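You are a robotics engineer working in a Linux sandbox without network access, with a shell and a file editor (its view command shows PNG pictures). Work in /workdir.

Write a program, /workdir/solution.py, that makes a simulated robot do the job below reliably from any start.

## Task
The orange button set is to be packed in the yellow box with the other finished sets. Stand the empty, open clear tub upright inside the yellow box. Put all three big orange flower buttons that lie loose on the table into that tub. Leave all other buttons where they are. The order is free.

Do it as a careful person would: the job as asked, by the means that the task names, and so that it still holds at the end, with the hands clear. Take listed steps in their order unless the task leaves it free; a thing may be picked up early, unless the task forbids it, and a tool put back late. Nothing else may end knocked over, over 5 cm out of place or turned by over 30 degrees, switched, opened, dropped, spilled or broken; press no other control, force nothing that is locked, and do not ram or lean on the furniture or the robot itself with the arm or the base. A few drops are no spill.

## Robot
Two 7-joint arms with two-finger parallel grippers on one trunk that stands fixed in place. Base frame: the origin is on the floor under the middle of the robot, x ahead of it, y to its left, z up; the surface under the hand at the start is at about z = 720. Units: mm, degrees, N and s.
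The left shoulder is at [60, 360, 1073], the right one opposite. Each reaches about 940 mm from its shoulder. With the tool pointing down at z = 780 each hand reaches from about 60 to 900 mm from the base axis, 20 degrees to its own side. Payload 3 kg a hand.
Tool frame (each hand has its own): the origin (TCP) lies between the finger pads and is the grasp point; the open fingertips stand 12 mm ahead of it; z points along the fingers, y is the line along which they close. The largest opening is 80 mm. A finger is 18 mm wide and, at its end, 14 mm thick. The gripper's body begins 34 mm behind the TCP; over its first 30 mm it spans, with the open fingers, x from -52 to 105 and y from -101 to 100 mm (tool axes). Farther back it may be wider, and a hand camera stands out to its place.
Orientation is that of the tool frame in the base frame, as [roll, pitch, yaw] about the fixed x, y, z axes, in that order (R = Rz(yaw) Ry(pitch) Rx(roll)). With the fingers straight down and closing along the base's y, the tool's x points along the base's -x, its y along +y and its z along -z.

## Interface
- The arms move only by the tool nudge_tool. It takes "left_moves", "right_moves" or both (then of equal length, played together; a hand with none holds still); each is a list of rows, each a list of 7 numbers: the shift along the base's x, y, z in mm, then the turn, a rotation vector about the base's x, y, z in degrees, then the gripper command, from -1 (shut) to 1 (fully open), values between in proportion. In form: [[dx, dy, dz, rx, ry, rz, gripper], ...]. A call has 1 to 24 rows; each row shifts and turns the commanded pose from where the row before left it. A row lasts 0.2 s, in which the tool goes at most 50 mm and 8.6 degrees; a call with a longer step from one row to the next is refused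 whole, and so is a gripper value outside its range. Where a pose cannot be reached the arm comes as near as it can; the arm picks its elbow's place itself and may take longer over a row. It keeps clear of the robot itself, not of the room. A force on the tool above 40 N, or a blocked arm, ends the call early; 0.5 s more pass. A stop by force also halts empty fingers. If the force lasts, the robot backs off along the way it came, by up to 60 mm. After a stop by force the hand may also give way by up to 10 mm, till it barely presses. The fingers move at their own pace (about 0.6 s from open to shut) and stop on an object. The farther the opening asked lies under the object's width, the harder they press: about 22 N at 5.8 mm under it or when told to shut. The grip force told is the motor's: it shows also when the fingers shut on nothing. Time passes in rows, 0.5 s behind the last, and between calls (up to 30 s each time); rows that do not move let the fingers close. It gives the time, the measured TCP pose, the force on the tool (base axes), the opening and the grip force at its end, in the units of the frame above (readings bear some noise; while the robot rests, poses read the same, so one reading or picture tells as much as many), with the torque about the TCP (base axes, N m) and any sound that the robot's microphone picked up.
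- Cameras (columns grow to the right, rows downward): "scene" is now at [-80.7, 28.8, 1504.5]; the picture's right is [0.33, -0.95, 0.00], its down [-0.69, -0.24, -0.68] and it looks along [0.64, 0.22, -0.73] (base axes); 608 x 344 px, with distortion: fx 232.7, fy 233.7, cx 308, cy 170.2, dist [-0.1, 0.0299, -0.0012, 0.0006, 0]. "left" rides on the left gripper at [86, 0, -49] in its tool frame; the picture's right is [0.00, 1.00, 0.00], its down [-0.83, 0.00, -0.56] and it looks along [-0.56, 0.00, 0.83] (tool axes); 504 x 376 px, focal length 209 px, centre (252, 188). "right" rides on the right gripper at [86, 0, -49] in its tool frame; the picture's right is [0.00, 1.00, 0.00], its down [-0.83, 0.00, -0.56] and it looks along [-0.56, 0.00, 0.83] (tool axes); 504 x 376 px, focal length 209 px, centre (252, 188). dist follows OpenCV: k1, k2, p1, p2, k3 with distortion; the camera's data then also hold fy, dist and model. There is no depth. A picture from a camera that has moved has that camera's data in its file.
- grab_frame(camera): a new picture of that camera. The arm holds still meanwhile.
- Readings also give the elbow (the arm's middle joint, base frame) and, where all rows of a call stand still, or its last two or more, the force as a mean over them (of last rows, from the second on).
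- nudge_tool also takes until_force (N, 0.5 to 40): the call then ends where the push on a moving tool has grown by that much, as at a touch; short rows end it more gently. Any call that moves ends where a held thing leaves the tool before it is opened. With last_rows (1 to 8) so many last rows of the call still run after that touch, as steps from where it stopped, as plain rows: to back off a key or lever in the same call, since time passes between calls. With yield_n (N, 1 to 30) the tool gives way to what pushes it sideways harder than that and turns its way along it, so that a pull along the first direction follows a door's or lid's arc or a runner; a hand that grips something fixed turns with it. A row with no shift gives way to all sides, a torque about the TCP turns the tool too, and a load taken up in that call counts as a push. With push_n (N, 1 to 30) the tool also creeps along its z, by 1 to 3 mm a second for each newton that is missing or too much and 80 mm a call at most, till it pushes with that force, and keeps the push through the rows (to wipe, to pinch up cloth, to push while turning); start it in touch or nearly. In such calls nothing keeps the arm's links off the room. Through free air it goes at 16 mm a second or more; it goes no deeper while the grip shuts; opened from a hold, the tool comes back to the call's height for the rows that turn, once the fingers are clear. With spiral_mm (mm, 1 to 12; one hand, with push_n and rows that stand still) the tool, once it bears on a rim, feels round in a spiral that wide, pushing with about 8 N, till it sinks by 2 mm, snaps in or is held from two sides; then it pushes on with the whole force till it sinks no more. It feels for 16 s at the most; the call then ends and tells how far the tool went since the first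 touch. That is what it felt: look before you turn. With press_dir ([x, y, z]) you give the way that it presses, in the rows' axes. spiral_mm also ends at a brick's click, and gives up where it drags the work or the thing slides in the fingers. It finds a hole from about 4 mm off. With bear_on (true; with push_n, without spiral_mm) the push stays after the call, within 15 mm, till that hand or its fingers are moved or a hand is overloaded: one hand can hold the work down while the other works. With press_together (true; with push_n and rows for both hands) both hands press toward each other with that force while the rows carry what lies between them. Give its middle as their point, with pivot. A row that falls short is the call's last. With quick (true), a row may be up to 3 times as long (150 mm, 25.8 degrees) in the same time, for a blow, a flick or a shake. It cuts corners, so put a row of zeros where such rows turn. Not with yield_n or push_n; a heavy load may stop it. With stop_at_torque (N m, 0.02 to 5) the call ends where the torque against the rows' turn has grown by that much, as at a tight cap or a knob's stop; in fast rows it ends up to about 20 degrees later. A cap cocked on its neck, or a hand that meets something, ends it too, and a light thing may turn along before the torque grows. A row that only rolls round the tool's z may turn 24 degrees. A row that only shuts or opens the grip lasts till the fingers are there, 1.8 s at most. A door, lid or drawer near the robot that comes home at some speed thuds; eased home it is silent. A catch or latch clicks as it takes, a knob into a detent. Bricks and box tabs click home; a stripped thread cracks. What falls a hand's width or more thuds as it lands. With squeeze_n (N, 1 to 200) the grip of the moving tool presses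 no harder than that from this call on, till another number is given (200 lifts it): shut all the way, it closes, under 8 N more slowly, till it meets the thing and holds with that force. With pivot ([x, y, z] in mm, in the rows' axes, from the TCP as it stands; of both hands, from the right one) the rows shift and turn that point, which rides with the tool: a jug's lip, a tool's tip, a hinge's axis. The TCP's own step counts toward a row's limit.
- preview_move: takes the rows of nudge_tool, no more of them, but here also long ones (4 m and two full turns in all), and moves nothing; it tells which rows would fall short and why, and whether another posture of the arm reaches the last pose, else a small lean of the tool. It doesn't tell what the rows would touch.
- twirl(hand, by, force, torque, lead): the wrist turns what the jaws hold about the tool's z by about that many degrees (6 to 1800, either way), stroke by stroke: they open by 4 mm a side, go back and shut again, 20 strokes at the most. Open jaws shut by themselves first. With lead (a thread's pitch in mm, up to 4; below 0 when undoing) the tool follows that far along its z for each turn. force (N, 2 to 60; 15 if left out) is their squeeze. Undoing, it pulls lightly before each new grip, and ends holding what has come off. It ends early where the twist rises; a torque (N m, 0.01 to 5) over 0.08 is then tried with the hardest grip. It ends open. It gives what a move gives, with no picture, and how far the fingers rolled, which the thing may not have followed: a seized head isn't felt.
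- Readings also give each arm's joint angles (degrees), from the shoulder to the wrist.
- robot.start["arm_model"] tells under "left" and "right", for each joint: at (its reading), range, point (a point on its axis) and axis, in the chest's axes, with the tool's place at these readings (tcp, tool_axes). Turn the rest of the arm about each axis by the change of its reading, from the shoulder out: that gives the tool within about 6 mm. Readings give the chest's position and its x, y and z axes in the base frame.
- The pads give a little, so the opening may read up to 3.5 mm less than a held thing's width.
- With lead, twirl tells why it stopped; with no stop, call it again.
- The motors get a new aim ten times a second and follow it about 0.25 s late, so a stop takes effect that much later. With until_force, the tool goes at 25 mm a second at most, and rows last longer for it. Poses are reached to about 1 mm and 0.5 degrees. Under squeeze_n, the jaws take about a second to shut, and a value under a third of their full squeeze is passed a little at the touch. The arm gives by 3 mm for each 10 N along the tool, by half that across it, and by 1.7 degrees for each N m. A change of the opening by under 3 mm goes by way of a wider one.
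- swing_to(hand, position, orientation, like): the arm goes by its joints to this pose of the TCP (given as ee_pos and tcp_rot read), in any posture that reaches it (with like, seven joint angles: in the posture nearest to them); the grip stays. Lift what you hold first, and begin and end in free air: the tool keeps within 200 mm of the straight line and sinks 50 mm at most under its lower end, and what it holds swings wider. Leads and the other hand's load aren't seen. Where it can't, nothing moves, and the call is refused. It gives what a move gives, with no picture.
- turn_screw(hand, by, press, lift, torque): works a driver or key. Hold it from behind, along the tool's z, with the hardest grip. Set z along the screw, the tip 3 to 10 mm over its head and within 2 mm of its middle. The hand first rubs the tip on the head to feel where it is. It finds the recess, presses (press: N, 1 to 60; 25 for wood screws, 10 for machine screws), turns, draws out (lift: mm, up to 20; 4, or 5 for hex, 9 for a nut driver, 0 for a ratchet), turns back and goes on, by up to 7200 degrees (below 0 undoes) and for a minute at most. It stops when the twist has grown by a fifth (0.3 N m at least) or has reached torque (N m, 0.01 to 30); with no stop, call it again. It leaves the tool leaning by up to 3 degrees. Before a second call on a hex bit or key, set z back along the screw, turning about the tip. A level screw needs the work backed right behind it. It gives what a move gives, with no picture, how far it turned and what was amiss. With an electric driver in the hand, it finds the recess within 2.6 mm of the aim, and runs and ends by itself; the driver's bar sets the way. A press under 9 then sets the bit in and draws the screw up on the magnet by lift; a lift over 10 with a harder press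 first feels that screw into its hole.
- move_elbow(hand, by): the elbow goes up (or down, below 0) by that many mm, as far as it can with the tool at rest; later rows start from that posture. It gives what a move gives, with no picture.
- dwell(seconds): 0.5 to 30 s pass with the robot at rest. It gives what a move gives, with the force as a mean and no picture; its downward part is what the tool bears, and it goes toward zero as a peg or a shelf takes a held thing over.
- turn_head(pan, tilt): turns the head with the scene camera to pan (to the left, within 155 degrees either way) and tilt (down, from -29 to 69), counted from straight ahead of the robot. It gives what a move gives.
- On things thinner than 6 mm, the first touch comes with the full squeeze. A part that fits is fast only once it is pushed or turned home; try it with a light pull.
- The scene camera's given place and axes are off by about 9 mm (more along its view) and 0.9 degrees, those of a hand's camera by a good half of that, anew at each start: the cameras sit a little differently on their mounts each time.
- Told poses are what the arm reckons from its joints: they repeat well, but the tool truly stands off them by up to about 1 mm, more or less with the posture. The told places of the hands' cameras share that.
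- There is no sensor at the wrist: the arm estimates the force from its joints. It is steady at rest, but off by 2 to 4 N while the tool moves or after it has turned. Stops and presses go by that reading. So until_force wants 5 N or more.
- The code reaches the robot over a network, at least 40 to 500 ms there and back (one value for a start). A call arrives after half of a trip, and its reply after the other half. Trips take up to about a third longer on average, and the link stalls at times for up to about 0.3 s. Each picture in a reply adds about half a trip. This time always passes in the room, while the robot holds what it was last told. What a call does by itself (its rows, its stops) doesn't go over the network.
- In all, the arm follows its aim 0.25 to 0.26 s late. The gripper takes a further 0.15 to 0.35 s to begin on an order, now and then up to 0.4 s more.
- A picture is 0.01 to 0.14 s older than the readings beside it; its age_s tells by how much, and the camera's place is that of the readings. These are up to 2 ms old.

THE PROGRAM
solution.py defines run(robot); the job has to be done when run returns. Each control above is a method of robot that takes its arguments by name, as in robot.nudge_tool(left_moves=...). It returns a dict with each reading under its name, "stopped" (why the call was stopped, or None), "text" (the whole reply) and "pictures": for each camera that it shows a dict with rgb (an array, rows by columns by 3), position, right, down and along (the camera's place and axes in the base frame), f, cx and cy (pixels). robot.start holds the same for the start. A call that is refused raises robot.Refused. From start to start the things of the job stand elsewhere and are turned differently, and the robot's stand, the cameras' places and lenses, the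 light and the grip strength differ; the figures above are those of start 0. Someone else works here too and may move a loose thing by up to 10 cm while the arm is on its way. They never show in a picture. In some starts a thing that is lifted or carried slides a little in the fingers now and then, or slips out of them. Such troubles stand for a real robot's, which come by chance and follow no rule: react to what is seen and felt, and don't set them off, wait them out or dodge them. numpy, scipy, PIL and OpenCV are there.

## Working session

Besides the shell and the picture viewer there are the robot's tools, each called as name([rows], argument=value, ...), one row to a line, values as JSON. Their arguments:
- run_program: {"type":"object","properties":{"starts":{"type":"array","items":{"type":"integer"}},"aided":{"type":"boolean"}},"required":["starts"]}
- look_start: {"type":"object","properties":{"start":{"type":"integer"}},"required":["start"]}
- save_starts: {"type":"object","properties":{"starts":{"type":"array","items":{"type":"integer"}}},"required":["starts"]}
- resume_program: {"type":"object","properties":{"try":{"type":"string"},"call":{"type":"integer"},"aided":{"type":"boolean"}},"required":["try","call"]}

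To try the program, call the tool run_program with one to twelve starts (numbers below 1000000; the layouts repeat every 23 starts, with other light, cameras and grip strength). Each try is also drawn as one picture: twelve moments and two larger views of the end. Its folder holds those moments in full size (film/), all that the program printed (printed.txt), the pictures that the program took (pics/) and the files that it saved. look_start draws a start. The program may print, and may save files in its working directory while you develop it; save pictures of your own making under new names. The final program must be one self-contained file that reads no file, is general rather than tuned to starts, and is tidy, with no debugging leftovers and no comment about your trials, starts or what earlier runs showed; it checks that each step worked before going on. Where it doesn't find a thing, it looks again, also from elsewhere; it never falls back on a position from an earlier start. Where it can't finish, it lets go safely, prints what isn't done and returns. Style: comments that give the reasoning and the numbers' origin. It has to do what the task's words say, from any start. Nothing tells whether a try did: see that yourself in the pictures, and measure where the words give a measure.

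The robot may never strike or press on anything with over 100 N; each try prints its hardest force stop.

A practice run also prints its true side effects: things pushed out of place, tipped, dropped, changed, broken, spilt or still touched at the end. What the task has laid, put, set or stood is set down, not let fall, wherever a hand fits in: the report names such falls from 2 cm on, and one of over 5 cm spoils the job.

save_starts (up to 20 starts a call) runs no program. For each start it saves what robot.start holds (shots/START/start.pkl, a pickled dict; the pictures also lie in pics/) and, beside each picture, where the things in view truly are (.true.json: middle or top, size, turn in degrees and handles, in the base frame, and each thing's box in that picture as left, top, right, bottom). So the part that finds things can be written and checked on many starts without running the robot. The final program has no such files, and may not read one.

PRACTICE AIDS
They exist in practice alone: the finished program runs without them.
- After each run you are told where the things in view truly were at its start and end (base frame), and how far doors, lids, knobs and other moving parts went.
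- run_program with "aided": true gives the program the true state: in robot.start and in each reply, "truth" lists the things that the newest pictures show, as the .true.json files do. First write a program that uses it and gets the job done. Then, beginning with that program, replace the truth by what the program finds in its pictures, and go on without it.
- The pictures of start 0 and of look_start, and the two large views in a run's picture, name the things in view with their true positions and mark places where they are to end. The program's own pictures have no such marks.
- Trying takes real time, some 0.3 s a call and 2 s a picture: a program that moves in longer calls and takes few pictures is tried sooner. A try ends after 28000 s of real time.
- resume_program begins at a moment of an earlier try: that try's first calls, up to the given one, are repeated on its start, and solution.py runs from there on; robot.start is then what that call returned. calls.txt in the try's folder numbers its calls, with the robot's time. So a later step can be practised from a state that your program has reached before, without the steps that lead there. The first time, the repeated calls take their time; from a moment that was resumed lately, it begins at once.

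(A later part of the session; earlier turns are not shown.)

run_program(starts=[2300,2301,2302,2305,2306,2307,2310,2311,2314,2315,2316,2319], aided=false)

```text
start 2300: the program ran to its end; ended at 207 s after 110 calls; force stops 0; side effects: none; picture: runs/030_start2300/film.png
truly, at the start (base frame, mm): sorting tub middle [369.0, -98.0, 740.0], turned -171.0 degrees; yellow box top [642.0, 171.0, 722.0], turned -86.0 degrees; 20 mm spare flower button middle [481.0, -192.0, 722.0], turned -166.0 degrees; 20 mm spare flower button middle [397.0, 144.0, 722.0], turned 157.0 degrees; 20 mm spare flower button middle [486.0, -126.0, 722.0], turned -66.0 degrees; yellow box middle [642.0, 171.0, 761.0], turned -86.0 degrees; 12 mm button middle [584.0, 191.0, 724.0], turned -67.0 degrees; 12 mm button middle [600.0, 172.0, 729.0], turned -75.0 degrees; 12 mm button middle [587.0, 161.0, 724.0], turned -64.0 degrees; pink button bag middle [600.0, 166.0, 724.0], its own corners [[580.0, 212.0, 724.0], [551.0, 169.0, 727.0], [615.0, 125.0, 723.0], [644.0, 167.0, 722.0]], 100% lying open; grey button bag middle [612.0, 168.0, 727.0], its own corners [[622.0, 216.0, 724.0], [574.0, 199.0, 732.0], [600.0, 126.0, 727.0], [648.0, 143.0, 722.0]], 100% lying open; silver button bag middle [636.0, 159.0, 732.0], its own corners [[684.0, 151.0, 730.0], [665.0, 197.0, 743.0], [593.0, 169.0, 736.0], [612.0, 123.0, 724.0]], 100% lying open; orange button bag middle [632.0, 183.0, 728.0], its own corners [[680.0, 177.0, 722.0], [658.0, 224.0, 726.0], [589.0, 191.0, 734.0], [610.0, 144.0, 729.0]], 100% lying open; green button bag middle [689.0, 171.0, 732.0], its own corners [[663.0, 213.0, 738.0], [640.0, 168.0, 729.0], [709.0, 133.0, 726.0], [733.0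, 178.0, 736.0]], 100% lying open; mint button bag middle [684.0, 177.0, 729.0], its own corners [[708.0, 134.0, 723.0], [733.0, 178.0, 732.0], [665.0, 216.0, 734.0], [640.0, 171.0, 729.0]], 100% lying open; 18 mm spare button middle [530.0, -240.0, 722.0], turned -90.0 degrees
truly, at the end (base frame, mm): sorting tub middle [641.0, 182.0, 754.0], turned -86.0 degrees; yellow box top [642.0, 171.0, 722.0], turned -86.0 degrees; 20 mm spare flower button middle [652.0, 199.0, 738.0], turned -141.0 degrees; 20 mm spare flower button middle [632.0, 185.0, 738.0], turned 147.0 degrees; 20 mm spare flower button middle [654.0, 167.0, 739.0], turned -71.0 degrees; 15 mm domed button middle [635.0, -489.0, 727.0], turned -26.0 degrees; mixed button tub middle [693.0, -467.0, 745.0], turned -93.0 degrees; mixed button tub lid middle [697.0, -463.0, 723.0], turned -93.0 degrees; 18 mm spare button middle [530.0, -240.0, 722.0], turned -90.0 degrees; 12 mm button middle [584.0, 191.0, 724.0], turned -67.0 degrees; 12 mm button middle [604.0, 195.0, 727.0], turned -52.0 degrees; 12 mm button middle [615.0, 198.0, 725.0], turned -74.0 degrees; 12 mm button middle [577.0, 181.0, 724.0], turned -80.0 degrees; 12 mm button middle [596.0, 185.0, 729.0], turned -60.0 degrees; 12 mm button middle [607.0, 182.0, 729.0], turned -59.0 degrees; 12 mm button middle [588.0, 173.0, 724.0], turned -89.0 degrees
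Looking again, as the fingers did not get hold of a button
Done.

start 2301: the program ran to its end; ended at 313 s after 141 calls; force stops 0; side effects: none; picture: runs/030_start2301/film.png
truly, at the start (base frame, mm): sorting tub middle [348.0, -41.0, 740.0], turned -14.0 degrees; yellow box top [668.0, 104.0, 722.0], turned -87.0 degrees; 20 mm spare flower button middle [532.0, -426.0, 722.0], turned -25.0 degrees; 20 mm spare flower button middle [378.0, 168.0, 722.0], turned -175.0 degrees; 20 mm spare flower button middle [441.0, -252.0, 722.0], turned -136.0 degrees; yellow box middle [668.0, 104.0, 761.0], turned -87.0 degrees; 12 mm button middle [622.0, 119.0, 729.0], turned -60.0 degrees; 12 mm button middle [626.0, 105.0, 729.0], turned -75.0 degrees; 12 mm button middle [634.0, 115.0, 729.0], turned -59.0 degrees; 12 mm button middle [603.0, 115.0, 724.0], turned -81.0 degrees; 12 mm button middle [630.0, 129.0, 727.0], turned -53.0 degrees; 12 mm button middle [611.0, 125.0, 724.0], turned -68.0 degrees; 12 mm button middle [603.0, 103.0, 724.0], turned -69.0 degrees; 12 mm button middle [614.0, 108.0, 724.0], turned -89.0 degrees; 12 mm button middle [613.0, 95.0, 724.0], turned -64.0 degrees; grey button bag middle [638.0, 102.0, 727.0], its own corners [[649.0, 150.0, 724.0], [600.0, 133.0, 732.0], [625.0, 60.0, 727.0], [674.0, 76.0, 722.0]], 100% lying open
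truly, at the end (base frame, mm): sorting tub middle [669.0, 117.0, 754.0], turned 93.0 degrees; yellow box top [668.0, 104.0, 722.0], turned -87.0 degrees; 20 mm spare flower button middle [679.0, 100.0, 738.0], turned -54.0 degrees; 20 mm spare flower button middle [661.0, 114.0, 738.0], turned 18.0 degrees; 20 mm spare flower button middle [679.0, 132.0, 738.0], turned 42.0 degrees; 15 mm flower button middle [601.0, -484.0, 733.0], turned -57.0 degrees; 12.5 mm button middle [571.0, -434.0, 722.0], turned -70.0 degrees; 12.5 mm domed button middle [593.0, -498.0, 727.0], turned 167.0 degrees; 15 mm domed button middle [585.0, -539.0, 727.0], turned -26.0 degrees; 15 mm button middle [598.0, -526.0, 730.0], turned 48.0 degrees; 12.5 mm domed button middle [604.0, -504.0, 730.0], turned 135.0 degrees; 12.5 mm button middle [566.0, -393.0, 722.0], turned -50.0 degrees; 15 mm flower button middle [618.0, -513.0, 733.0], turned -81.0 degrees; 15 mm flower button middle [615.0, -524.0, 730.0], turned 102.0 degrees; 12.5 mm button middle [592.0, -412.0, 722.0], turned -90.0 degrees; 15 mm button middle [631.0, -486.0, 730.0], turned 103.0 degrees
Looking again, as the right hand lost what it held
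Looking again, as the right hand lost what it held
Done.

start 2302: the program ran to its end; ended at 189 s after 91 calls; force stops 0; side effects: none; picture: runs/030_start2302/film.png
truly, at the start (base frame, mm): sorting tub middle [275.0, 5.0, 740.0], turned -178.0 degrees; yellow box top [668.0, 154.0, 722.0], turned -87.0 degrees; 20 mm spare flower button middle [487.0, -101.0, 722.0], turned -6.0 degrees; yellow box middle [668.0, 154.0, 761.0], turned -87.0 degrees; 12 mm button middle [622.0, 169.0, 729.0], turned -60.0 degrees; 12 mm button middle [630.0, 179.0, 727.0], turned -53.0 degrees; 12 mm button middle [634.0, 166.0, 729.0], turned -59.0 degrees; 12 mm button middle [641.0, 182.0, 725.0], turned -75.0 degrees; 12 mm button middle [611.0, 175.0, 724.0], turned -68.0 degrees; 12 mm button middle [626.0, 156.0, 729.0], turned -75.0 degrees; 12 mm button middle [645.0, 170.0, 727.0], turned -86.0 degrees; 12 mm button middle [603.0, 166.0, 724.0], turned -81.0 degrees; orange button bag middle [658.0, 167.0, 728.0], its own corners [[706.0, 161.0, 722.0], [685.0, 207.0, 726.0], [615.0, 175.0, 734.0], [636.0, 128.0, 729.0]], 100% lying open; 12 mm button middle [694.0, 175.0, 734.0], turned -62.0 degrees; 12 mm button middle [637.0, 152.0, 729.0], turned -74.0 degrees; grey button bag middle [638.0, 152.0, 727.0], its own corners [[649.0, 200.0, 724.0], [600.0, 183.0, 732.0], [625.0, 110.0, 727.0], [674.0, 127.0, 722.0]], 100% lying open
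truly, at the end (base frame, mm): sorting tub middle [667.0, 169.0, 754.0], turned -87.0 degrees; yellow box top [668.0, 154.0, 722.0], turned -87.0 degrees; 20 mm spare flower button middle [684.0, 156.0, 739.0], turned 159.0 degrees; 20 mm spare flower button middle [660.0, 170.0, 737.0], turned -177.0 degrees; 20 mm spare flower button middle [676.0, 184.0, 737.0], turned -87.0 degrees; 15 mm domed button middle [585.0, -489.0, 727.0], turned -26.0 degrees; 15 mm button middle [598.0, -476.0, 730.0], turned 48.0 degrees; 15 mm flower button middle [601.0, -434.0, 733.0], turned -57.0 degrees; 12.5 mm domed button middle [604.0, -454.0, 730.0], turned 135.0 degrees; 15 mm flower button middle [615.0, -474.0, 730.0], turned 102.0 degrees; 15 mm flower button middle [619.0, -463.0, 733.0], turned -81.0 degrees; 12.5 mm button middle [571.0, -384.0, 722.0], turned -70.0 degrees; 15 mm flower button middle [631.0, -477.0, 731.0], turned -61.0 degrees; mixed button tub middle [643.0, -467.0, 745.0], turned -93.0 degrees; 15 mm button middle [631.0, -436.0, 730.0], turned 103.0 degrees; 12.5 mm button middle [566.0, -343.0, 722.0], turned -50.0 degrees
Done.

start 2305: the program ran to its end; ended at 196 s after 92 calls; force stops 0; side effects: none; picture: runs/030_start2305/film.png
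truly, at the start (base frame, mm): sorting tub middle [357.0, 5.0, 740.0], turned -69.0 degrees; yellow box top [671.0, 165.0, 722.0], turned 97.0 degrees; 20 mm spare flower button middle [500.0, -214.0, 722.0], turned 39.0 degrees; 20 mm spare flower button middle [422.0, -91.0, 722.0], turned 109.0 degrees; 20 mm spare flower button middle [559.0, 12.0, 722.0], turned 104.0 degrees; 18 mm spare button middle [530.0, -240.0, 722.0], turned -90.0 degrees; 12 mm button middle [621.0, 160.0, 733.0], turned 108.0 degrees; 12 mm button middle [602.0, 143.0, 724.0], turned 103.0 degrees; 12 mm button middle [607.0, 131.0, 724.0], turned 111.0 degrees; green button bag middle [624.0, 162.0, 732.0], its own corners [[652.0, 122.0, 738.0], [673.0, 168.0, 729.0], [601.0, 199.0, 726.0], [581.0, 153.0, 736.0]], 100% lying open; 12 mm button middle [624.0, 171.0, 731.0], turned 94.0 degrees; 12 mm button middle [615.0, 141.0, 724.0], turned 113.0 degrees; 12 mm button middle [637.0, 147.0, 734.0], turned 48.0 degrees; yellow box middle [671.0, 165.0, 761.0], turned 97.0 degrees; mint button bag middle [630.0, 157.0, 729.0], its own corners [[603.0, 198.0, 723.0], [581.0, 152.0, 732.0], [651.0, 118.0, 734.0], [673.0, 165.0, 729.0]], 100% lying open; 12 mm button middle [620.0, 130.0, 724.0], turned 100.0 degrees
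truly, at the end (base frame, mm): sorting tub middle [674.0, 153.0, 755.0], turned -82.0 degrees; yellow box top [671.0, 165.0, 722.0], turned 97.0 degrees; 20 mm spare flower button middle [668.0, 137.0, 738.0], turned 77.0 degrees; 20 mm spare flower button middle [684.0, 151.0, 738.0], turned 116.0 degrees; 20 mm spare flower button middle [662.0, 168.0, 739.0], turned 105.0 degrees; 15 mm domed button middle [635.0, -489.0, 727.0], turned -26.0 degrees; 15 mm flower button middle [681.0, -477.0, 731.0], turned -61.0 degrees; mixed button tub middle [693.0, -467.0, 745.0], turned -93.0 degrees; mixed button tub lid middle [697.0, -463.0, 723.0], turned -93.0 degrees; 18 mm spare button middle [530.0, -240.0, 722.0], turned -90.0 degrees; 15 mm domed button middle [737.0, -454.0, 729.0], turned 10.0 degrees; 12 mm flower button middle [611.0, 180.0, 725.0], turned 127.0 degrees; 12 mm flower button middle [605.0, 171.0, 727.0], turned 115.0 degrees; 12 mm button middle [624.0, 172.0, 731.0], turned 91.0 degrees; 12 mm domed button middle [653.0, 185.0, 730.0], turned 109.0 degrees; 12 mm flower button middle [616.0, 166.0, 727.0], turned 97.0 degrees
Done.

start 2306: the program ran to its end; ended at 233 s after 110 calls; force stops 2, the hardest at 40 N; side effects: none; picture: runs/030_start2306/film.png
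truly, at the start (base frame, mm): sorting tub middle [229.0, 44.0, 740.0], turned -21.0 degrees; yellow box top [618.0, 204.0, 722.0], turned -87.0 degrees; 20 mm spare flower button middle [523.0, -231.0, 722.0], turned -4.0 degrees; 20 mm spare flower button middle [335.0, 38.0, 722.0], turned -72.0 degrees; 20 mm spare flower button middle [512.0, -87.0, 722.0], turned -69.0 degrees; yellow box middle [618.0, 204.0, 761.0], turned -87.0 degrees; 12 mm button middle [572.0, 219.0, 729.0], turned -60.0 degrees; 12 mm button middle [580.0, 229.0, 727.0], turned -53.0 degrees; 12 mm button middle [584.0, 215.0, 729.0], turned -59.0 degrees; 12 mm button middle [591.0, 232.0, 725.0], turned -75.0 degrees; 12 mm button middle [576.0, 206.0, 729.0], turned -75.0 degrees; 12 mm button middle [561.0, 225.0, 724.0], turned -68.0 degrees; 12 mm button middle [595.0, 220.0, 727.0], turned -86.0 degrees; 12 mm button middle [587.0, 202.0, 729.0], turned -74.0 degrees; orange button bag middle [608.0, 217.0, 728.0], its own corners [[656.0, 210.0, 722.0], [635.0, 257.0, 726.0], [565.0, 225.0, 734.0], [586.0, 178.0, 729.0]], 100% lying open; 12 mm button middle [553.0, 215.0, 724.0], turned -81.0 degrees
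truly, at the end (base frame, mm): sorting tub middle [617.0, 219.0, 755.0], turned -87.0 degrees; yellow box top [618.0, 204.0, 722.0], turned -87.0 degrees; 20 mm spare flower button middle [610.0, 237.0, 737.0], turned -47.0 degrees; 20 mm spare flower button middle [609.0, 202.0, 739.0], turned -82.0 degrees; 20 mm spare flower button middle [627.0, 227.0, 738.0], turned -111.0 degrees; 15 mm domed button middle [535.0, -439.0, 727.0], turned -26.0 degrees; 12.5 mm flower button middle [555.0, -447.0, 730.0], turned 52.0 degrees; 15 mm button middle [548.0, -426.0, 730.0], turned 48.0 degrees; 15 mm domed button middle [549.0, -438.0, 729.0], turned 84.0 degrees; 12.5 mm button middle [558.0, -435.0, 730.0], turned -54.0 degrees; 15 mm flower button middle [565.0, -424.0, 730.0], turned 102.0 degrees; 12.5 mm domed button middle [554.0, -404.0, 730.0], turned 135.0 degrees; 15 mm flower button middle [568.0, -413.0, 733.0], turned -81.0 degrees; 12.5 mm domed button middle [543.0, -398.0, 727.0], turned 167.0 degrees; 12.5 mm flower button middle [537.0, -387.0, 728.0], turned -12.0 degrees; 12.5 mm button middle [570.0, -434.0, 728.0], turned -97.0 degrees
Looking again, as the fingers did not get hold of a button
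Done.

start 2307: the program ran to its end; ended at 179 s after 89 calls; force stops 0; side effects: none; picture: runs/030_start2307/film.png
truly, at the start (base frame, mm): sorting tub middle [536.0, -35.0, 740.0], turned 153.0 degrees; yellow box top [718.0, 154.0, 722.0], turned -87.0 degrees; 20 mm spare flower button middle [436.0, -243.0, 722.0], turned 154.0 degrees; 20 mm spare flower button middle [431.0, -71.0, 722.0], turned 106.0 degrees; 20 mm spare flower button middle [511.0, -149.0, 722.0], turned -180.0 degrees; yellow box middle [718.0, 154.0, 761.0], turned -87.0 degrees; 12 mm button middle [653.0, 165.0, 724.0], turned -81.0 degrees; 12 mm button middle [661.0, 175.0, 724.0], turned -68.0 degrees; 12 mm button middle [653.0, 153.0, 724.0], turned -69.0 degrees; 12 mm button middle [664.0, 158.0, 724.0], turned -89.0 degrees; pink button bag middle [676.0, 150.0, 724.0], its own corners [[657.0, 196.0, 725.0], [627.0, 153.0, 727.0], [690.0, 108.0, 723.0], [720.0, 151.0, 723.0]], 100% lying open; grey button bag middle [688.0, 152.0, 727.0], its own corners [[699.0, 200.0, 724.0], [650.0, 183.0, 732.0], [675.0, 110.0, 727.0], [724.0, 126.0, 722.0]], 100% lying open; orange button bag middle [708.0, 167.0, 728.0], its own corners [[756.0, 160.0, 722.0], [735.0, 207.0, 726.0], [665.0, 175.0, 734.0], [686.0, 128.0, 729.0]], 100% lying open; silver button bag middle [711.0, 143.0, 732.0], its own corners [[760.0, 135.0, 731.0], [740.0, 181.0, 744.0], [669.0, 153.0, 736.0], [688.0, 107.0, 724.0]], 100% lying open; 18 mm spare button middle [530.0, -240.0, 722.0], turned -90.0 degrees; green button bag middle [765.0, 154.0, 732.0], its own corners [[740.0, 196.0, 738.0], [716.0, 151.0, 729.0], [785.0, 115.0, 726.0], [809.0, 160.0, 736.0]], 100%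 lying open
truly, at the end (base frame, mm): sorting tub middle [717.0, 169.0, 754.0], turned 94.0 degrees; yellow box top [718.0, 154.0, 722.0], turned -87.0 degrees; 20 mm spare flower button middle [706.0, 152.0, 738.0], turned 152.0 degrees; 20 mm spare flower button middle [707.0, 185.0, 737.0], turned 91.0 degrees; 20 mm spare flower button middle [727.0, 172.0, 738.0], turned 147.0 degrees; 15 mm domed button middle [635.0, -489.0, 727.0], turned -26.0 degrees; 15 mm button middle [648.0, -476.0, 730.0], turned 48.0 degrees; 12.5 mm button middle [621.0, -384.0, 722.0], turned -70.0 degrees; 15 mm flower button middle [668.0, -463.0, 733.0], turned -81.0 degrees; 15 mm flower button middle [681.0, -477.0, 731.0], turned -61.0 degrees; mixed button tub middle [693.0, -467.0, 745.0], turned -93.0 degrees; mixed button tub lid middle [697.0, -463.0, 723.0], turned -93.0 degrees; 18 mm spare button middle [530.0, -240.0, 722.0], turned -90.0 degrees; 15 mm domed button middle [737.0, -454.0, 729.0], turned 10.0 degrees; unzipped bag middle [699.0, -227.0, 721.0], its own corners [[719.0, -182.0, 721.0], [667.0, -189.0, 720.0], [678.0, -266.0, 721.0], [729.0, -259.0, 721.0]], 100% lying open
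Done.

start 2310: the program ran to its end; ended at 177 s after 92 calls; force stops 0; side effects: none; picture: runs/030_start2310/film.png
truly, at the start (base frame, mm): sorting tub middle [298.0, -37.0, 740.0], turned -4.0 degrees; yellow box top [668.0, 154.0, 722.0], turned -87.0 degrees; 20 mm spare flower button middle [474.0, -171.0, 722.0], turned 135.0 degrees; 20 mm spare flower button middle [254.0, 218.0, 722.0], turned -117.0 degrees; 20 mm spare flower button middle [587.0, -217.0, 722.0], turned -103.0 degrees; yellow box middle [668.0, 154.0, 761.0], turned -87.0 degrees; 12 mm button middle [611.0, 175.0, 724.0], turned -68.0 degrees; 12 mm button middle [603.0, 165.0, 724.0], turned -81.0 degrees; 12 mm button middle [622.0, 169.0, 729.0], turned -60.0 degrees; 12 mm button middle [630.0, 179.0, 727.0], turned -53.0 degrees; 12 mm button middle [603.0, 153.0, 724.0], turned -69.0 degrees; 12 mm button middle [626.0, 155.0, 729.0], turned -75.0 degrees; 12 mm button middle [634.0, 165.0, 729.0], turned -59.0 degrees; 12 mm button middle [614.0, 158.0, 724.0], turned -89.0 degrees; 12 mm button middle [641.0, 182.0, 725.0], turned -75.0 degrees; 12 mm button middle [613.0, 145.0, 724.0], turned -64.0 degrees
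truly, at the end (base frame, mm): sorting tub middle [667.0, 169.0, 754.0], turned 93.0 degrees; yellow box top [668.0, 154.0, 722.0], turned -87.0 degrees; 20 mm spare flower button middle [677.0, 183.0, 738.0], turned -61.0 degrees; 20 mm spare flower button middle [660.0, 167.0, 738.0], turned 110.0 degrees; 20 mm spare flower button middle [678.0, 155.0, 739.0], turned 21.0 degrees; 15 mm domed button middle [585.0, -489.0, 727.0], turned -26.0 degrees; 15 mm button middle [598.0, -476.0, 730.0], turned 48.0 degrees; 12.5 mm domed button middle [593.0, -448.0, 727.0], turned 167.0 degrees; 12.5 mm domed button middle [604.0, -454.0, 730.0], turned 135.0 degrees; 15 mm flower button middle [615.0, -474.0, 730.0], turned 102.0 degrees; 15 mm flower button middle [618.0, -463.0, 733.0], turned -81.0 degrees; 12.5 mm button middle [571.0, -384.0, 722.0], turned -70.0 degrees; 15 mm flower button middle [631.0, -477.0, 731.0], turned -61.0 degrees; mixed button tub middle [643.0, -467.0, 745.0], turned -93.0 degrees; 15 mm button middle [631.0, -436.0, 730.0], turned 103.0 degrees; 12.5 mm button middle [566.0, -343.0, 722.0], turned -50.0 degrees
Done.

start 2311: the program ran to its end; ended at 167 s after 90 calls; force stops 0; side effects: none; picture: runs/030_start2311/film.png
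truly, at the start (base frame, mm): sorting tub middle [369.0, -106.0, 740.0], turned -106.0 degrees; yellow box top [618.0, 204.0, 722.0], turned -87.0 degrees; 20 mm spare flower button middle [538.0, -128.0, 722.0], turned -57.0 degrees; 20 mm spare flower button middle [317.0, 111.0, 722.0], turned 2.0 degrees; 20 mm spare flower button middle [212.0, 2.0, 722.0], turned 161.0 degrees; yellow box middle [618.0, 204.0, 761.0], turned -87.0 degrees; 12 mm button middle [572.0, 219.0, 729.0], turned -60.0 degrees; 12 mm button middle [584.0, 216.0, 729.0], turned -59.0 degrees; silver button bag middle [611.0, 193.0, 732.0], its own corners [[660.0, 185.0, 731.0], [640.0, 231.0, 744.0], [569.0, 203.0, 736.0], [588.0, 157.0, 724.0]], 100% lying open; grey button bag middle [588.0, 202.0, 727.0], its own corners [[599.0, 250.0, 724.0], [550.0, 233.0, 732.0], [575.0, 160.0, 727.0], [624.0, 177.0, 722.0]], 100% lying open; 12 mm button middle [553.0, 203.0, 724.0], turned -69.0 degrees; 12 mm button middle [563.0, 195.0, 724.0], turned -64.0 degrees; 12 mm button middle [564.0, 208.0, 724.0], turned -89.0 degrees; 12 mm button middle [553.0, 216.0, 724.0], turned -81.0 degrees; pink button bag middle [576.0, 200.0, 724.0], its own corners [[557.0, 246.0, 725.0], [527.0, 204.0, 727.0], [590.0, 159.0, 723.0], [620.0, 201.0, 723.0]], 100% lying open; 12 mm button middle [561.0, 225.0, 724.0], turned -68.0 degrees
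truly, at the end (base frame, mm): sorting tub middle [618.0, 215.0, 754.0], turned -87.0 degrees; yellow box top [618.0, 204.0, 722.0], turned -87.0 degrees; 20 mm spare flower button middle [609.0, 214.0, 738.0], turned -53.0 degrees; 20 mm spare flower button middle [630.0, 234.0, 739.0], turned 2.0 degrees; 20 mm spare flower button middle [629.0, 201.0, 738.0], turned -148.0 degrees; 15 mm domed button middle [535.0, -439.0, 727.0], turned -26.0 degrees; 12.5 mm flower button middle [555.0, -447.0, 730.0], turned 52.0 degrees; 15 mm button middle [548.0, -426.0, 730.0], turned 48.0 degrees; 15 mm domed button middle [549.0, -437.0, 729.0], turned 84.0 degrees; 12.5 mm button middle [558.0, -435.0, 730.0], turned -53.0 degrees; 15 mm flower button middle [565.0, -424.0, 730.0], turned 102.0 degrees; 12.5 mm domed button middle [554.0, -404.0, 730.0], turned 135.0 degrees; 15 mm flower button middle [569.0, -413.0, 733.0], turned -81.0 degrees; 12.5 mm domed button middle [543.0, -398.0, 727.0], turned 167.0 degrees; 15 mm flower button middle [551.0, -384.0, 733.0], turned -57.0 degrees; 12.5 mm domed button middle [590.0, -445.0, 734.0], turned -161.0 degrees
Done.

start 2314: the program ran to its end; ended at 193 s after 110 calls; force stops 0; side effects: none; picture: runs/030_start2314/film.png
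truly, at the start (base frame, mm): sorting tub middle [282.0, -161.0, 740.0], turned 159.0 degrees; yellow box top [645.0, 124.0, 722.0], turned 93.0 degrees; 20 mm spare flower button middle [596.0, -388.0, 722.0], turned 62.0 degrees; 20 mm spare flower button middle [497.0, 38.0, 722.0], turned 133.0 degrees; 20 mm spare flower button middle [574.0, -240.0, 722.0], turned 11.0 degrees; yellow box middle [645.0, 124.0, 761.0], turned 93.0 degrees; 12 mm button middle [608.0, 109.0, 735.0], turned 107.0 degrees; 12 mm button middle [618.0, 104.0, 734.0], turned 117.0 degrees; 12 mm button middle [595.0, 123.0, 733.0], turned 104.0 degrees; 12 mm button middle [579.0, 95.0, 724.0], turned 106.0 degrees; 12 mm button middle [592.0, 93.0, 724.0], turned 96.0 degrees; green button bag middle [598.0, 124.0, 732.0], its own corners [[623.0, 82.0, 738.0], [647.0, 127.0, 729.0], [578.0, 163.0, 726.0], [554.0, 118.0, 736.0]], 100% lying open; 12 mm button middle [613.0, 119.0, 733.0], turned 106.0 degrees; 12 mm button middle [574.0, 107.0, 724.0], turned 99.0 degrees; black button bag middle [601.0, 103.0, 726.0], its own corners [[565.0, 136.0, 724.0], [556.0, 84.0, 726.0], [632.0, 71.0, 729.0], [641.0, 122.0, 727.0]], 100% lying open; 12 mm flower button middle [580.0, 124.0, 729.0], turned 121.0 degrees
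truly, at the end (base frame, mm): sorting tub middle [646.0, 109.0, 754.0], turned -86.0 degrees; yellow box top [645.0, 124.0, 722.0], turned 93.0 degrees; 20 mm spare flower button middle [638.0, 113.0, 738.0], turned 100.0 degrees; 20 mm spare flower button middle [654.0, 92.0, 737.0], turned -137.0 degrees; 20 mm spare flower button middle [676.0, 104.0, 736.0], turned 42.0 degrees; 15 mm flower button middle [601.0, -484.0, 733.0], turned -57.0 degrees; 12.5 mm button middle [571.0, -434.0, 722.0], turned -70.0 degrees; 12.5 mm domed button middle [593.0, -498.0, 727.0], turned 167.0 degrees; 15 mm domed button middle [585.0, -539.0, 727.0], turned -26.0 degrees; 15 mm button middle [598.0, -526.0, 730.0], turned 48.0 degrees; 12.5 mm domed button middle [604.0, -504.0, 730.0], turned 135.0 degrees; 12.5 mm button middle [566.0, -393.0, 722.0], turned -50.0 degrees; 15 mm flower button middle [618.0, -513.0, 733.0], turned -81.0 degrees; 15 mm flower button middle [615.0, -524.0, 730.0], turned 102.0 degrees; 12.5 mm button middle [592.0, -412.0, 722.0], turned -90.0 degrees; 15 mm button middle [631.0, -486.0, 730.0], turned 103.0 degrees
Done.

start 2315: the program ran to its end; ended at 156 s after 90 calls; force stops 0; side effects: none; picture: runs/030_start2315/film.png
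truly, at the start (base frame, mm): sorting tub middle [468.0, -29.0, 740.0], turned -142.0 degrees; yellow box top [668.0, 154.0, 722.0], turned -87.0 degrees; 20 mm spare flower button middle [637.0, -345.0, 722.0], turned 76.0 degrees; 20 mm spare flower button middle [398.0, 182.0, 722.0], turned -49.0 degrees; 20 mm spare flower button middle [532.0, -257.0, 722.0], turned -110.0 degrees; 18 mm spare button middle [480.0, -240.0, 722.0], turned -90.0 degrees; 12.5 mm button middle [566.0, -343.0, 722.0], turned -50.0 degrees; 12.5 mm button middle [571.0, -384.0, 722.0], turned -70.0 degrees; 12.5 mm button middle [592.0, -362.0, 722.0], turned -90.0 degrees; yellow box middle [668.0, 154.0, 761.0], turned -87.0 degrees; 15 mm flower button middle [601.0, -434.0, 733.0], turned -57.0 degrees; 12.5 mm domed button middle [604.0, -454.0, 730.0], turned 135.0 degrees; pink button bag middle [626.0, 150.0, 724.0], its own corners [[607.0, 196.0, 725.0], [577.0, 153.0, 727.0], [640.0, 108.0, 723.0], [670.0, 151.0, 723.0]], 100% lying open; grey button bag middle [638.0, 152.0, 727.0], its own corners [[649.0, 200.0, 724.0], [600.0, 183.0, 732.0], [625.0, 110.0, 727.0], [674.0, 126.0, 722.0]], 100% lying open; 15 mm button middle [631.0, -436.0, 730.0], turned 103.0 degrees; silver button bag middle [661.0, 143.0, 732.0], its own corners [[710.0, 135.0, 731.0], [690.0, 181.0, 744.0], [619.0, 153.0, 736.0], [638.0, 107.0, 724.0]], 100% lying open
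truly, at the end (base frame, mm): sorting tub middle [669.0, 167.0, 754.0], turned -87.0 degrees; yellow box top [668.0, 154.0, 722.0], turned -87.0 degrees; 20 mm spare flower button middle [659.0, 169.0, 738.0], turned -93.0 degrees; 20 mm spare flower button middle [675.0, 182.0, 738.0], turned -67.0 degrees; 20 mm spare flower button middle [675.0, 147.0, 739.0], turned -85.0 degrees; 15 mm domed button middle [585.0, -489.0, 727.0], turned -26.0 degrees; 15 mm button middle [598.0, -476.0, 730.0], turned 48.0 degrees; 12.5 mm domed button middle [604.0, -454.0, 730.0], turned 135.0 degrees; 15 mm flower button middle [618.0, -463.0, 733.0], turned -81.0 degrees; 12.5 mm button middle [571.0, -384.0, 722.0], turned -70.0 degrees; 15 mm flower button middle [631.0, -477.0, 731.0], turned -61.0 degrees; mixed button tub middle [643.0, -467.0, 745.0], turned -93.0 degrees; 15 mm button middle [631.0, -436.0, 730.0], turned 103.0 degrees; 15 mm button middle [641.0, -448.0, 732.0], turned -117.0 degrees; 12.5 mm button middle [566.0, -343.0, 722.0], turned -50.0 degrees; 12.5 mm button middle [592.0, -362.0, 722.0], turned -90.0 degrees
Done.

start 2316: the program ran to its end; ended at 176 s after 90 calls; force stops 0; side effects: none; picture: runs/030_start2316/film.png
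truly, at the start (base frame, mm): sorting tub middle [434.0, -12.0, 740.0], turned -171.0 degrees; yellow box top [618.0, 204.0, 722.0], turned -87.0 degrees; 20 mm spare flower button middle [457.0, -330.0, 722.0], turned -3.0 degrees; yellow box middle [618.0, 204.0, 761.0], turned -87.0 degrees; silver button bag middle [611.0, 193.0, 732.0], its own corners [[660.0, 185.0, 731.0], [640.0, 231.0, 744.0], [569.0, 203.0, 736.0], [588.0, 157.0, 724.0]], 100% lying open; 12 mm domed button middle [609.0, 198.0, 732.0], turned -78.0 degrees; 12 mm domed button middle [619.0, 202.0, 732.0], turned -78.0 degrees; 12 mm domed button middle [607.0, 187.0, 729.0], turned -78.0 degrees; 12 mm domed button middle [629.0, 194.0, 731.0], turned -74.0 degrees; 12 mm button middle [587.0, 202.0, 729.0], turned -74.0 degrees; 12 mm domed button middle [618.0, 190.0, 729.0], turned -77.0 degrees; 12 mm button middle [576.0, 206.0, 729.0], turned -75.0 degrees; 12 mm button middle [639.0, 215.0, 732.0], turned -63.0 degrees; 12 mm button middle [584.0, 215.0, 729.0], turned -59.0 degrees; 12 mm button middle [645.0, 225.0, 734.0], turned -62.0 degrees; 12 mm button middle [651.0, 210.0, 733.0], turned -76.0 degrees
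truly, at the end (base frame, mm): sorting tub middle [616.0, 217.0, 755.0], turned 94.0 degrees; yellow box top [618.0, 204.0, 722.0], turned -87.0 degrees; 20 mm spare flower button middle [608.0, 228.0, 738.0], turned -87.0 degrees; 20 mm spare flower button middle [611.0, 197.0, 738.0], turned 142.0 degrees; 20 mm spare flower button middle [626.0, 216.0, 739.0], turned 33.0 degrees; 15 mm domed button middle [535.0, -439.0, 727.0], turned -26.0 degrees; 12.5 mm flower button middle [555.0, -447.0, 730.0], turned 52.0 degrees; 15 mm button middle [548.0, -426.0, 730.0], turned 48.0 degrees; 15 mm domed button middle [549.0, -438.0, 729.0], turned 84.0 degrees; 15 mm flower button middle [565.0, -424.0, 730.0], turned 102.0 degrees; 12.5 mm domed button middle [554.0, -404.0, 730.0], turned 135.0 degrees; 15 mm flower button middle [568.0, -413.0, 733.0], turned -81.0 degrees; 12.5 mm domed button middle [543.0, -398.0, 727.0], turned 167.0 degrees; 15 mm flower button middle [551.0, -384.0, 733.0], turned -57.0 degrees; 12.5 mm domed button middle [590.0, -445.0, 734.0], turned -161.0 degrees; mixed button tub middle [593.0, -417.0, 745.0], turned -93.0 degrees
Done.

start 2319: the program ran to its end; ended at 196 s after 94 calls; force stops 0; side effects: none; picture: runs/030_start2319/film.png
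truly, at the start (base frame, mm): sorting tub middle [338.0, -45.0, 740.0], turned 176.0 degrees; yellow box top [668.0, 104.0, 722.0], turned -87.0 degrees; 20 mm spare flower button middle [607.0, -343.0, 722.0], turned 113.0 degrees; 20 mm spare flower button middle [449.0, -140.0, 722.0], turned 12.0 degrees; yellow box middle [668.0, 104.0, 761.0], turned -87.0 degrees; 12 mm button middle [695.0, 125.0, 734.0], turned -62.0 degrees; 12 mm button middle [706.0, 120.0, 735.0], turned -72.0 degrees; unzipped bag middle [649.0, -277.0, 721.0], its own corners [[669.0, -232.0, 721.0], [617.0, -239.0, 720.0], [628.0, -316.0, 721.0], [679.0, -309.0, 721.0]], 100% lying open; 12 mm button middle [689.0, 115.0, 732.0], turned -63.0 degrees; 12 mm domed button middle [669.0, 102.0, 732.0], turned -78.0 degrees; 12 mm button middle [701.0, 110.0, 733.0], turned -76.0 degrees; silver button bag middle [661.0, 93.0, 732.0], its own corners [[710.0, 85.0, 731.0], [690.0, 131.0, 744.0], [619.0, 103.0, 736.0], [638.0, 57.0, 724.0]], 100% lying open; 12 mm domed button middle [659.0, 98.0, 732.0], turned -78.0 degrees; 18 mm spare button middle [480.0, -290.0, 722.0], turned -90.0 degrees; 12 mm button middle [634.0, 115.0, 729.0], turned -59.0 degrees; orange button bag middle [658.0, 117.0, 728.0], its own corners [[706.0, 110.0, 722.0], [685.0, 157.0, 726.0], [615.0, 125.0, 734.0], [636.0, 78.0, 729.0]], 100% lying open
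truly, at the end (base frame, mm): sorting tub middle [667.0, 121.0, 754.0], turned -86.0 degrees; yellow box top [668.0, 104.0, 722.0], turned -87.0 degrees; 20 mm spare flower button middle [659.0, 105.0, 740.0], turned -142.0 degrees; 20 mm spare flower button middle [675.0, 136.0, 738.0], turned 177.0 degrees; 20 mm spare flower button middle [678.0, 108.0, 739.0], turned -179.0 degrees; 15 mm flower button middle [601.0, -484.0, 733.0], turned -57.0 degrees; 12.5 mm button middle [571.0, -434.0, 722.0], turned -70.0 degrees; 15 mm domed button middle [585.0, -539.0, 727.0], turned -26.0 degrees; 15 mm button middle [598.0, -526.0, 730.0], turned 48.0 degrees; 12.5 mm domed button middle [604.0, -504.0, 730.0], turned 135.0 degrees; 12.5 mm button middle [566.0, -393.0, 722.0], turned -50.0 degrees; 15 mm flower button middle [618.0, -513.0, 733.0], turned -81.0 degrees; 15 mm flower button middle [615.0, -524.0, 730.0], turned 102.0 degrees; 12.5 mm button middle [592.0, -412.0, 722.0], turned -90.0 degrees; 15 mm button middle [631.0, -486.0, 730.0], turned 103.0 degrees; mixed button tub middle [643.0, -517.0, 745.0], turned -93.0 degrees
Done.
```

```bash
cd /workdir; python3 - <<'E'
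import glob
from PIL import Image, ImageDraw
D=sorted(glob.glob('runs/030_start*'))
M=Image.new('RGB',(400*4,230*3))
for k,d in enumerate(D):
    f=sorted(glob.glob(d+'/pics/*_left.png'))[-2]
    im=Image.open(f).convert('RGB').crop((104,20,504,250)); ImageDraw.Draw(im).text((4,4),d[-4:],fill='red'); M.paste(im,(k%4*400,k//4*230))
M.save('dev/a.png')
F=[f for f in sorted(glob.glob('runs/030_start2314/pics/*.png'))][-24:]
M=Image.new('RGB',(252*6,188*4))
for k,f in enumerate(F):
    im=Image.open(f).convert('RGB').resize((252,188)); ImageDraw.Draw(im).text((4,4),f.split('/')[-1],fill='red'); M.paste(im,(k%6*252,k//6*188))
M.save('dev/b.png')
E
cmp solution.py runs/030_start2300/solution.py && echo same
```

```text
same
```

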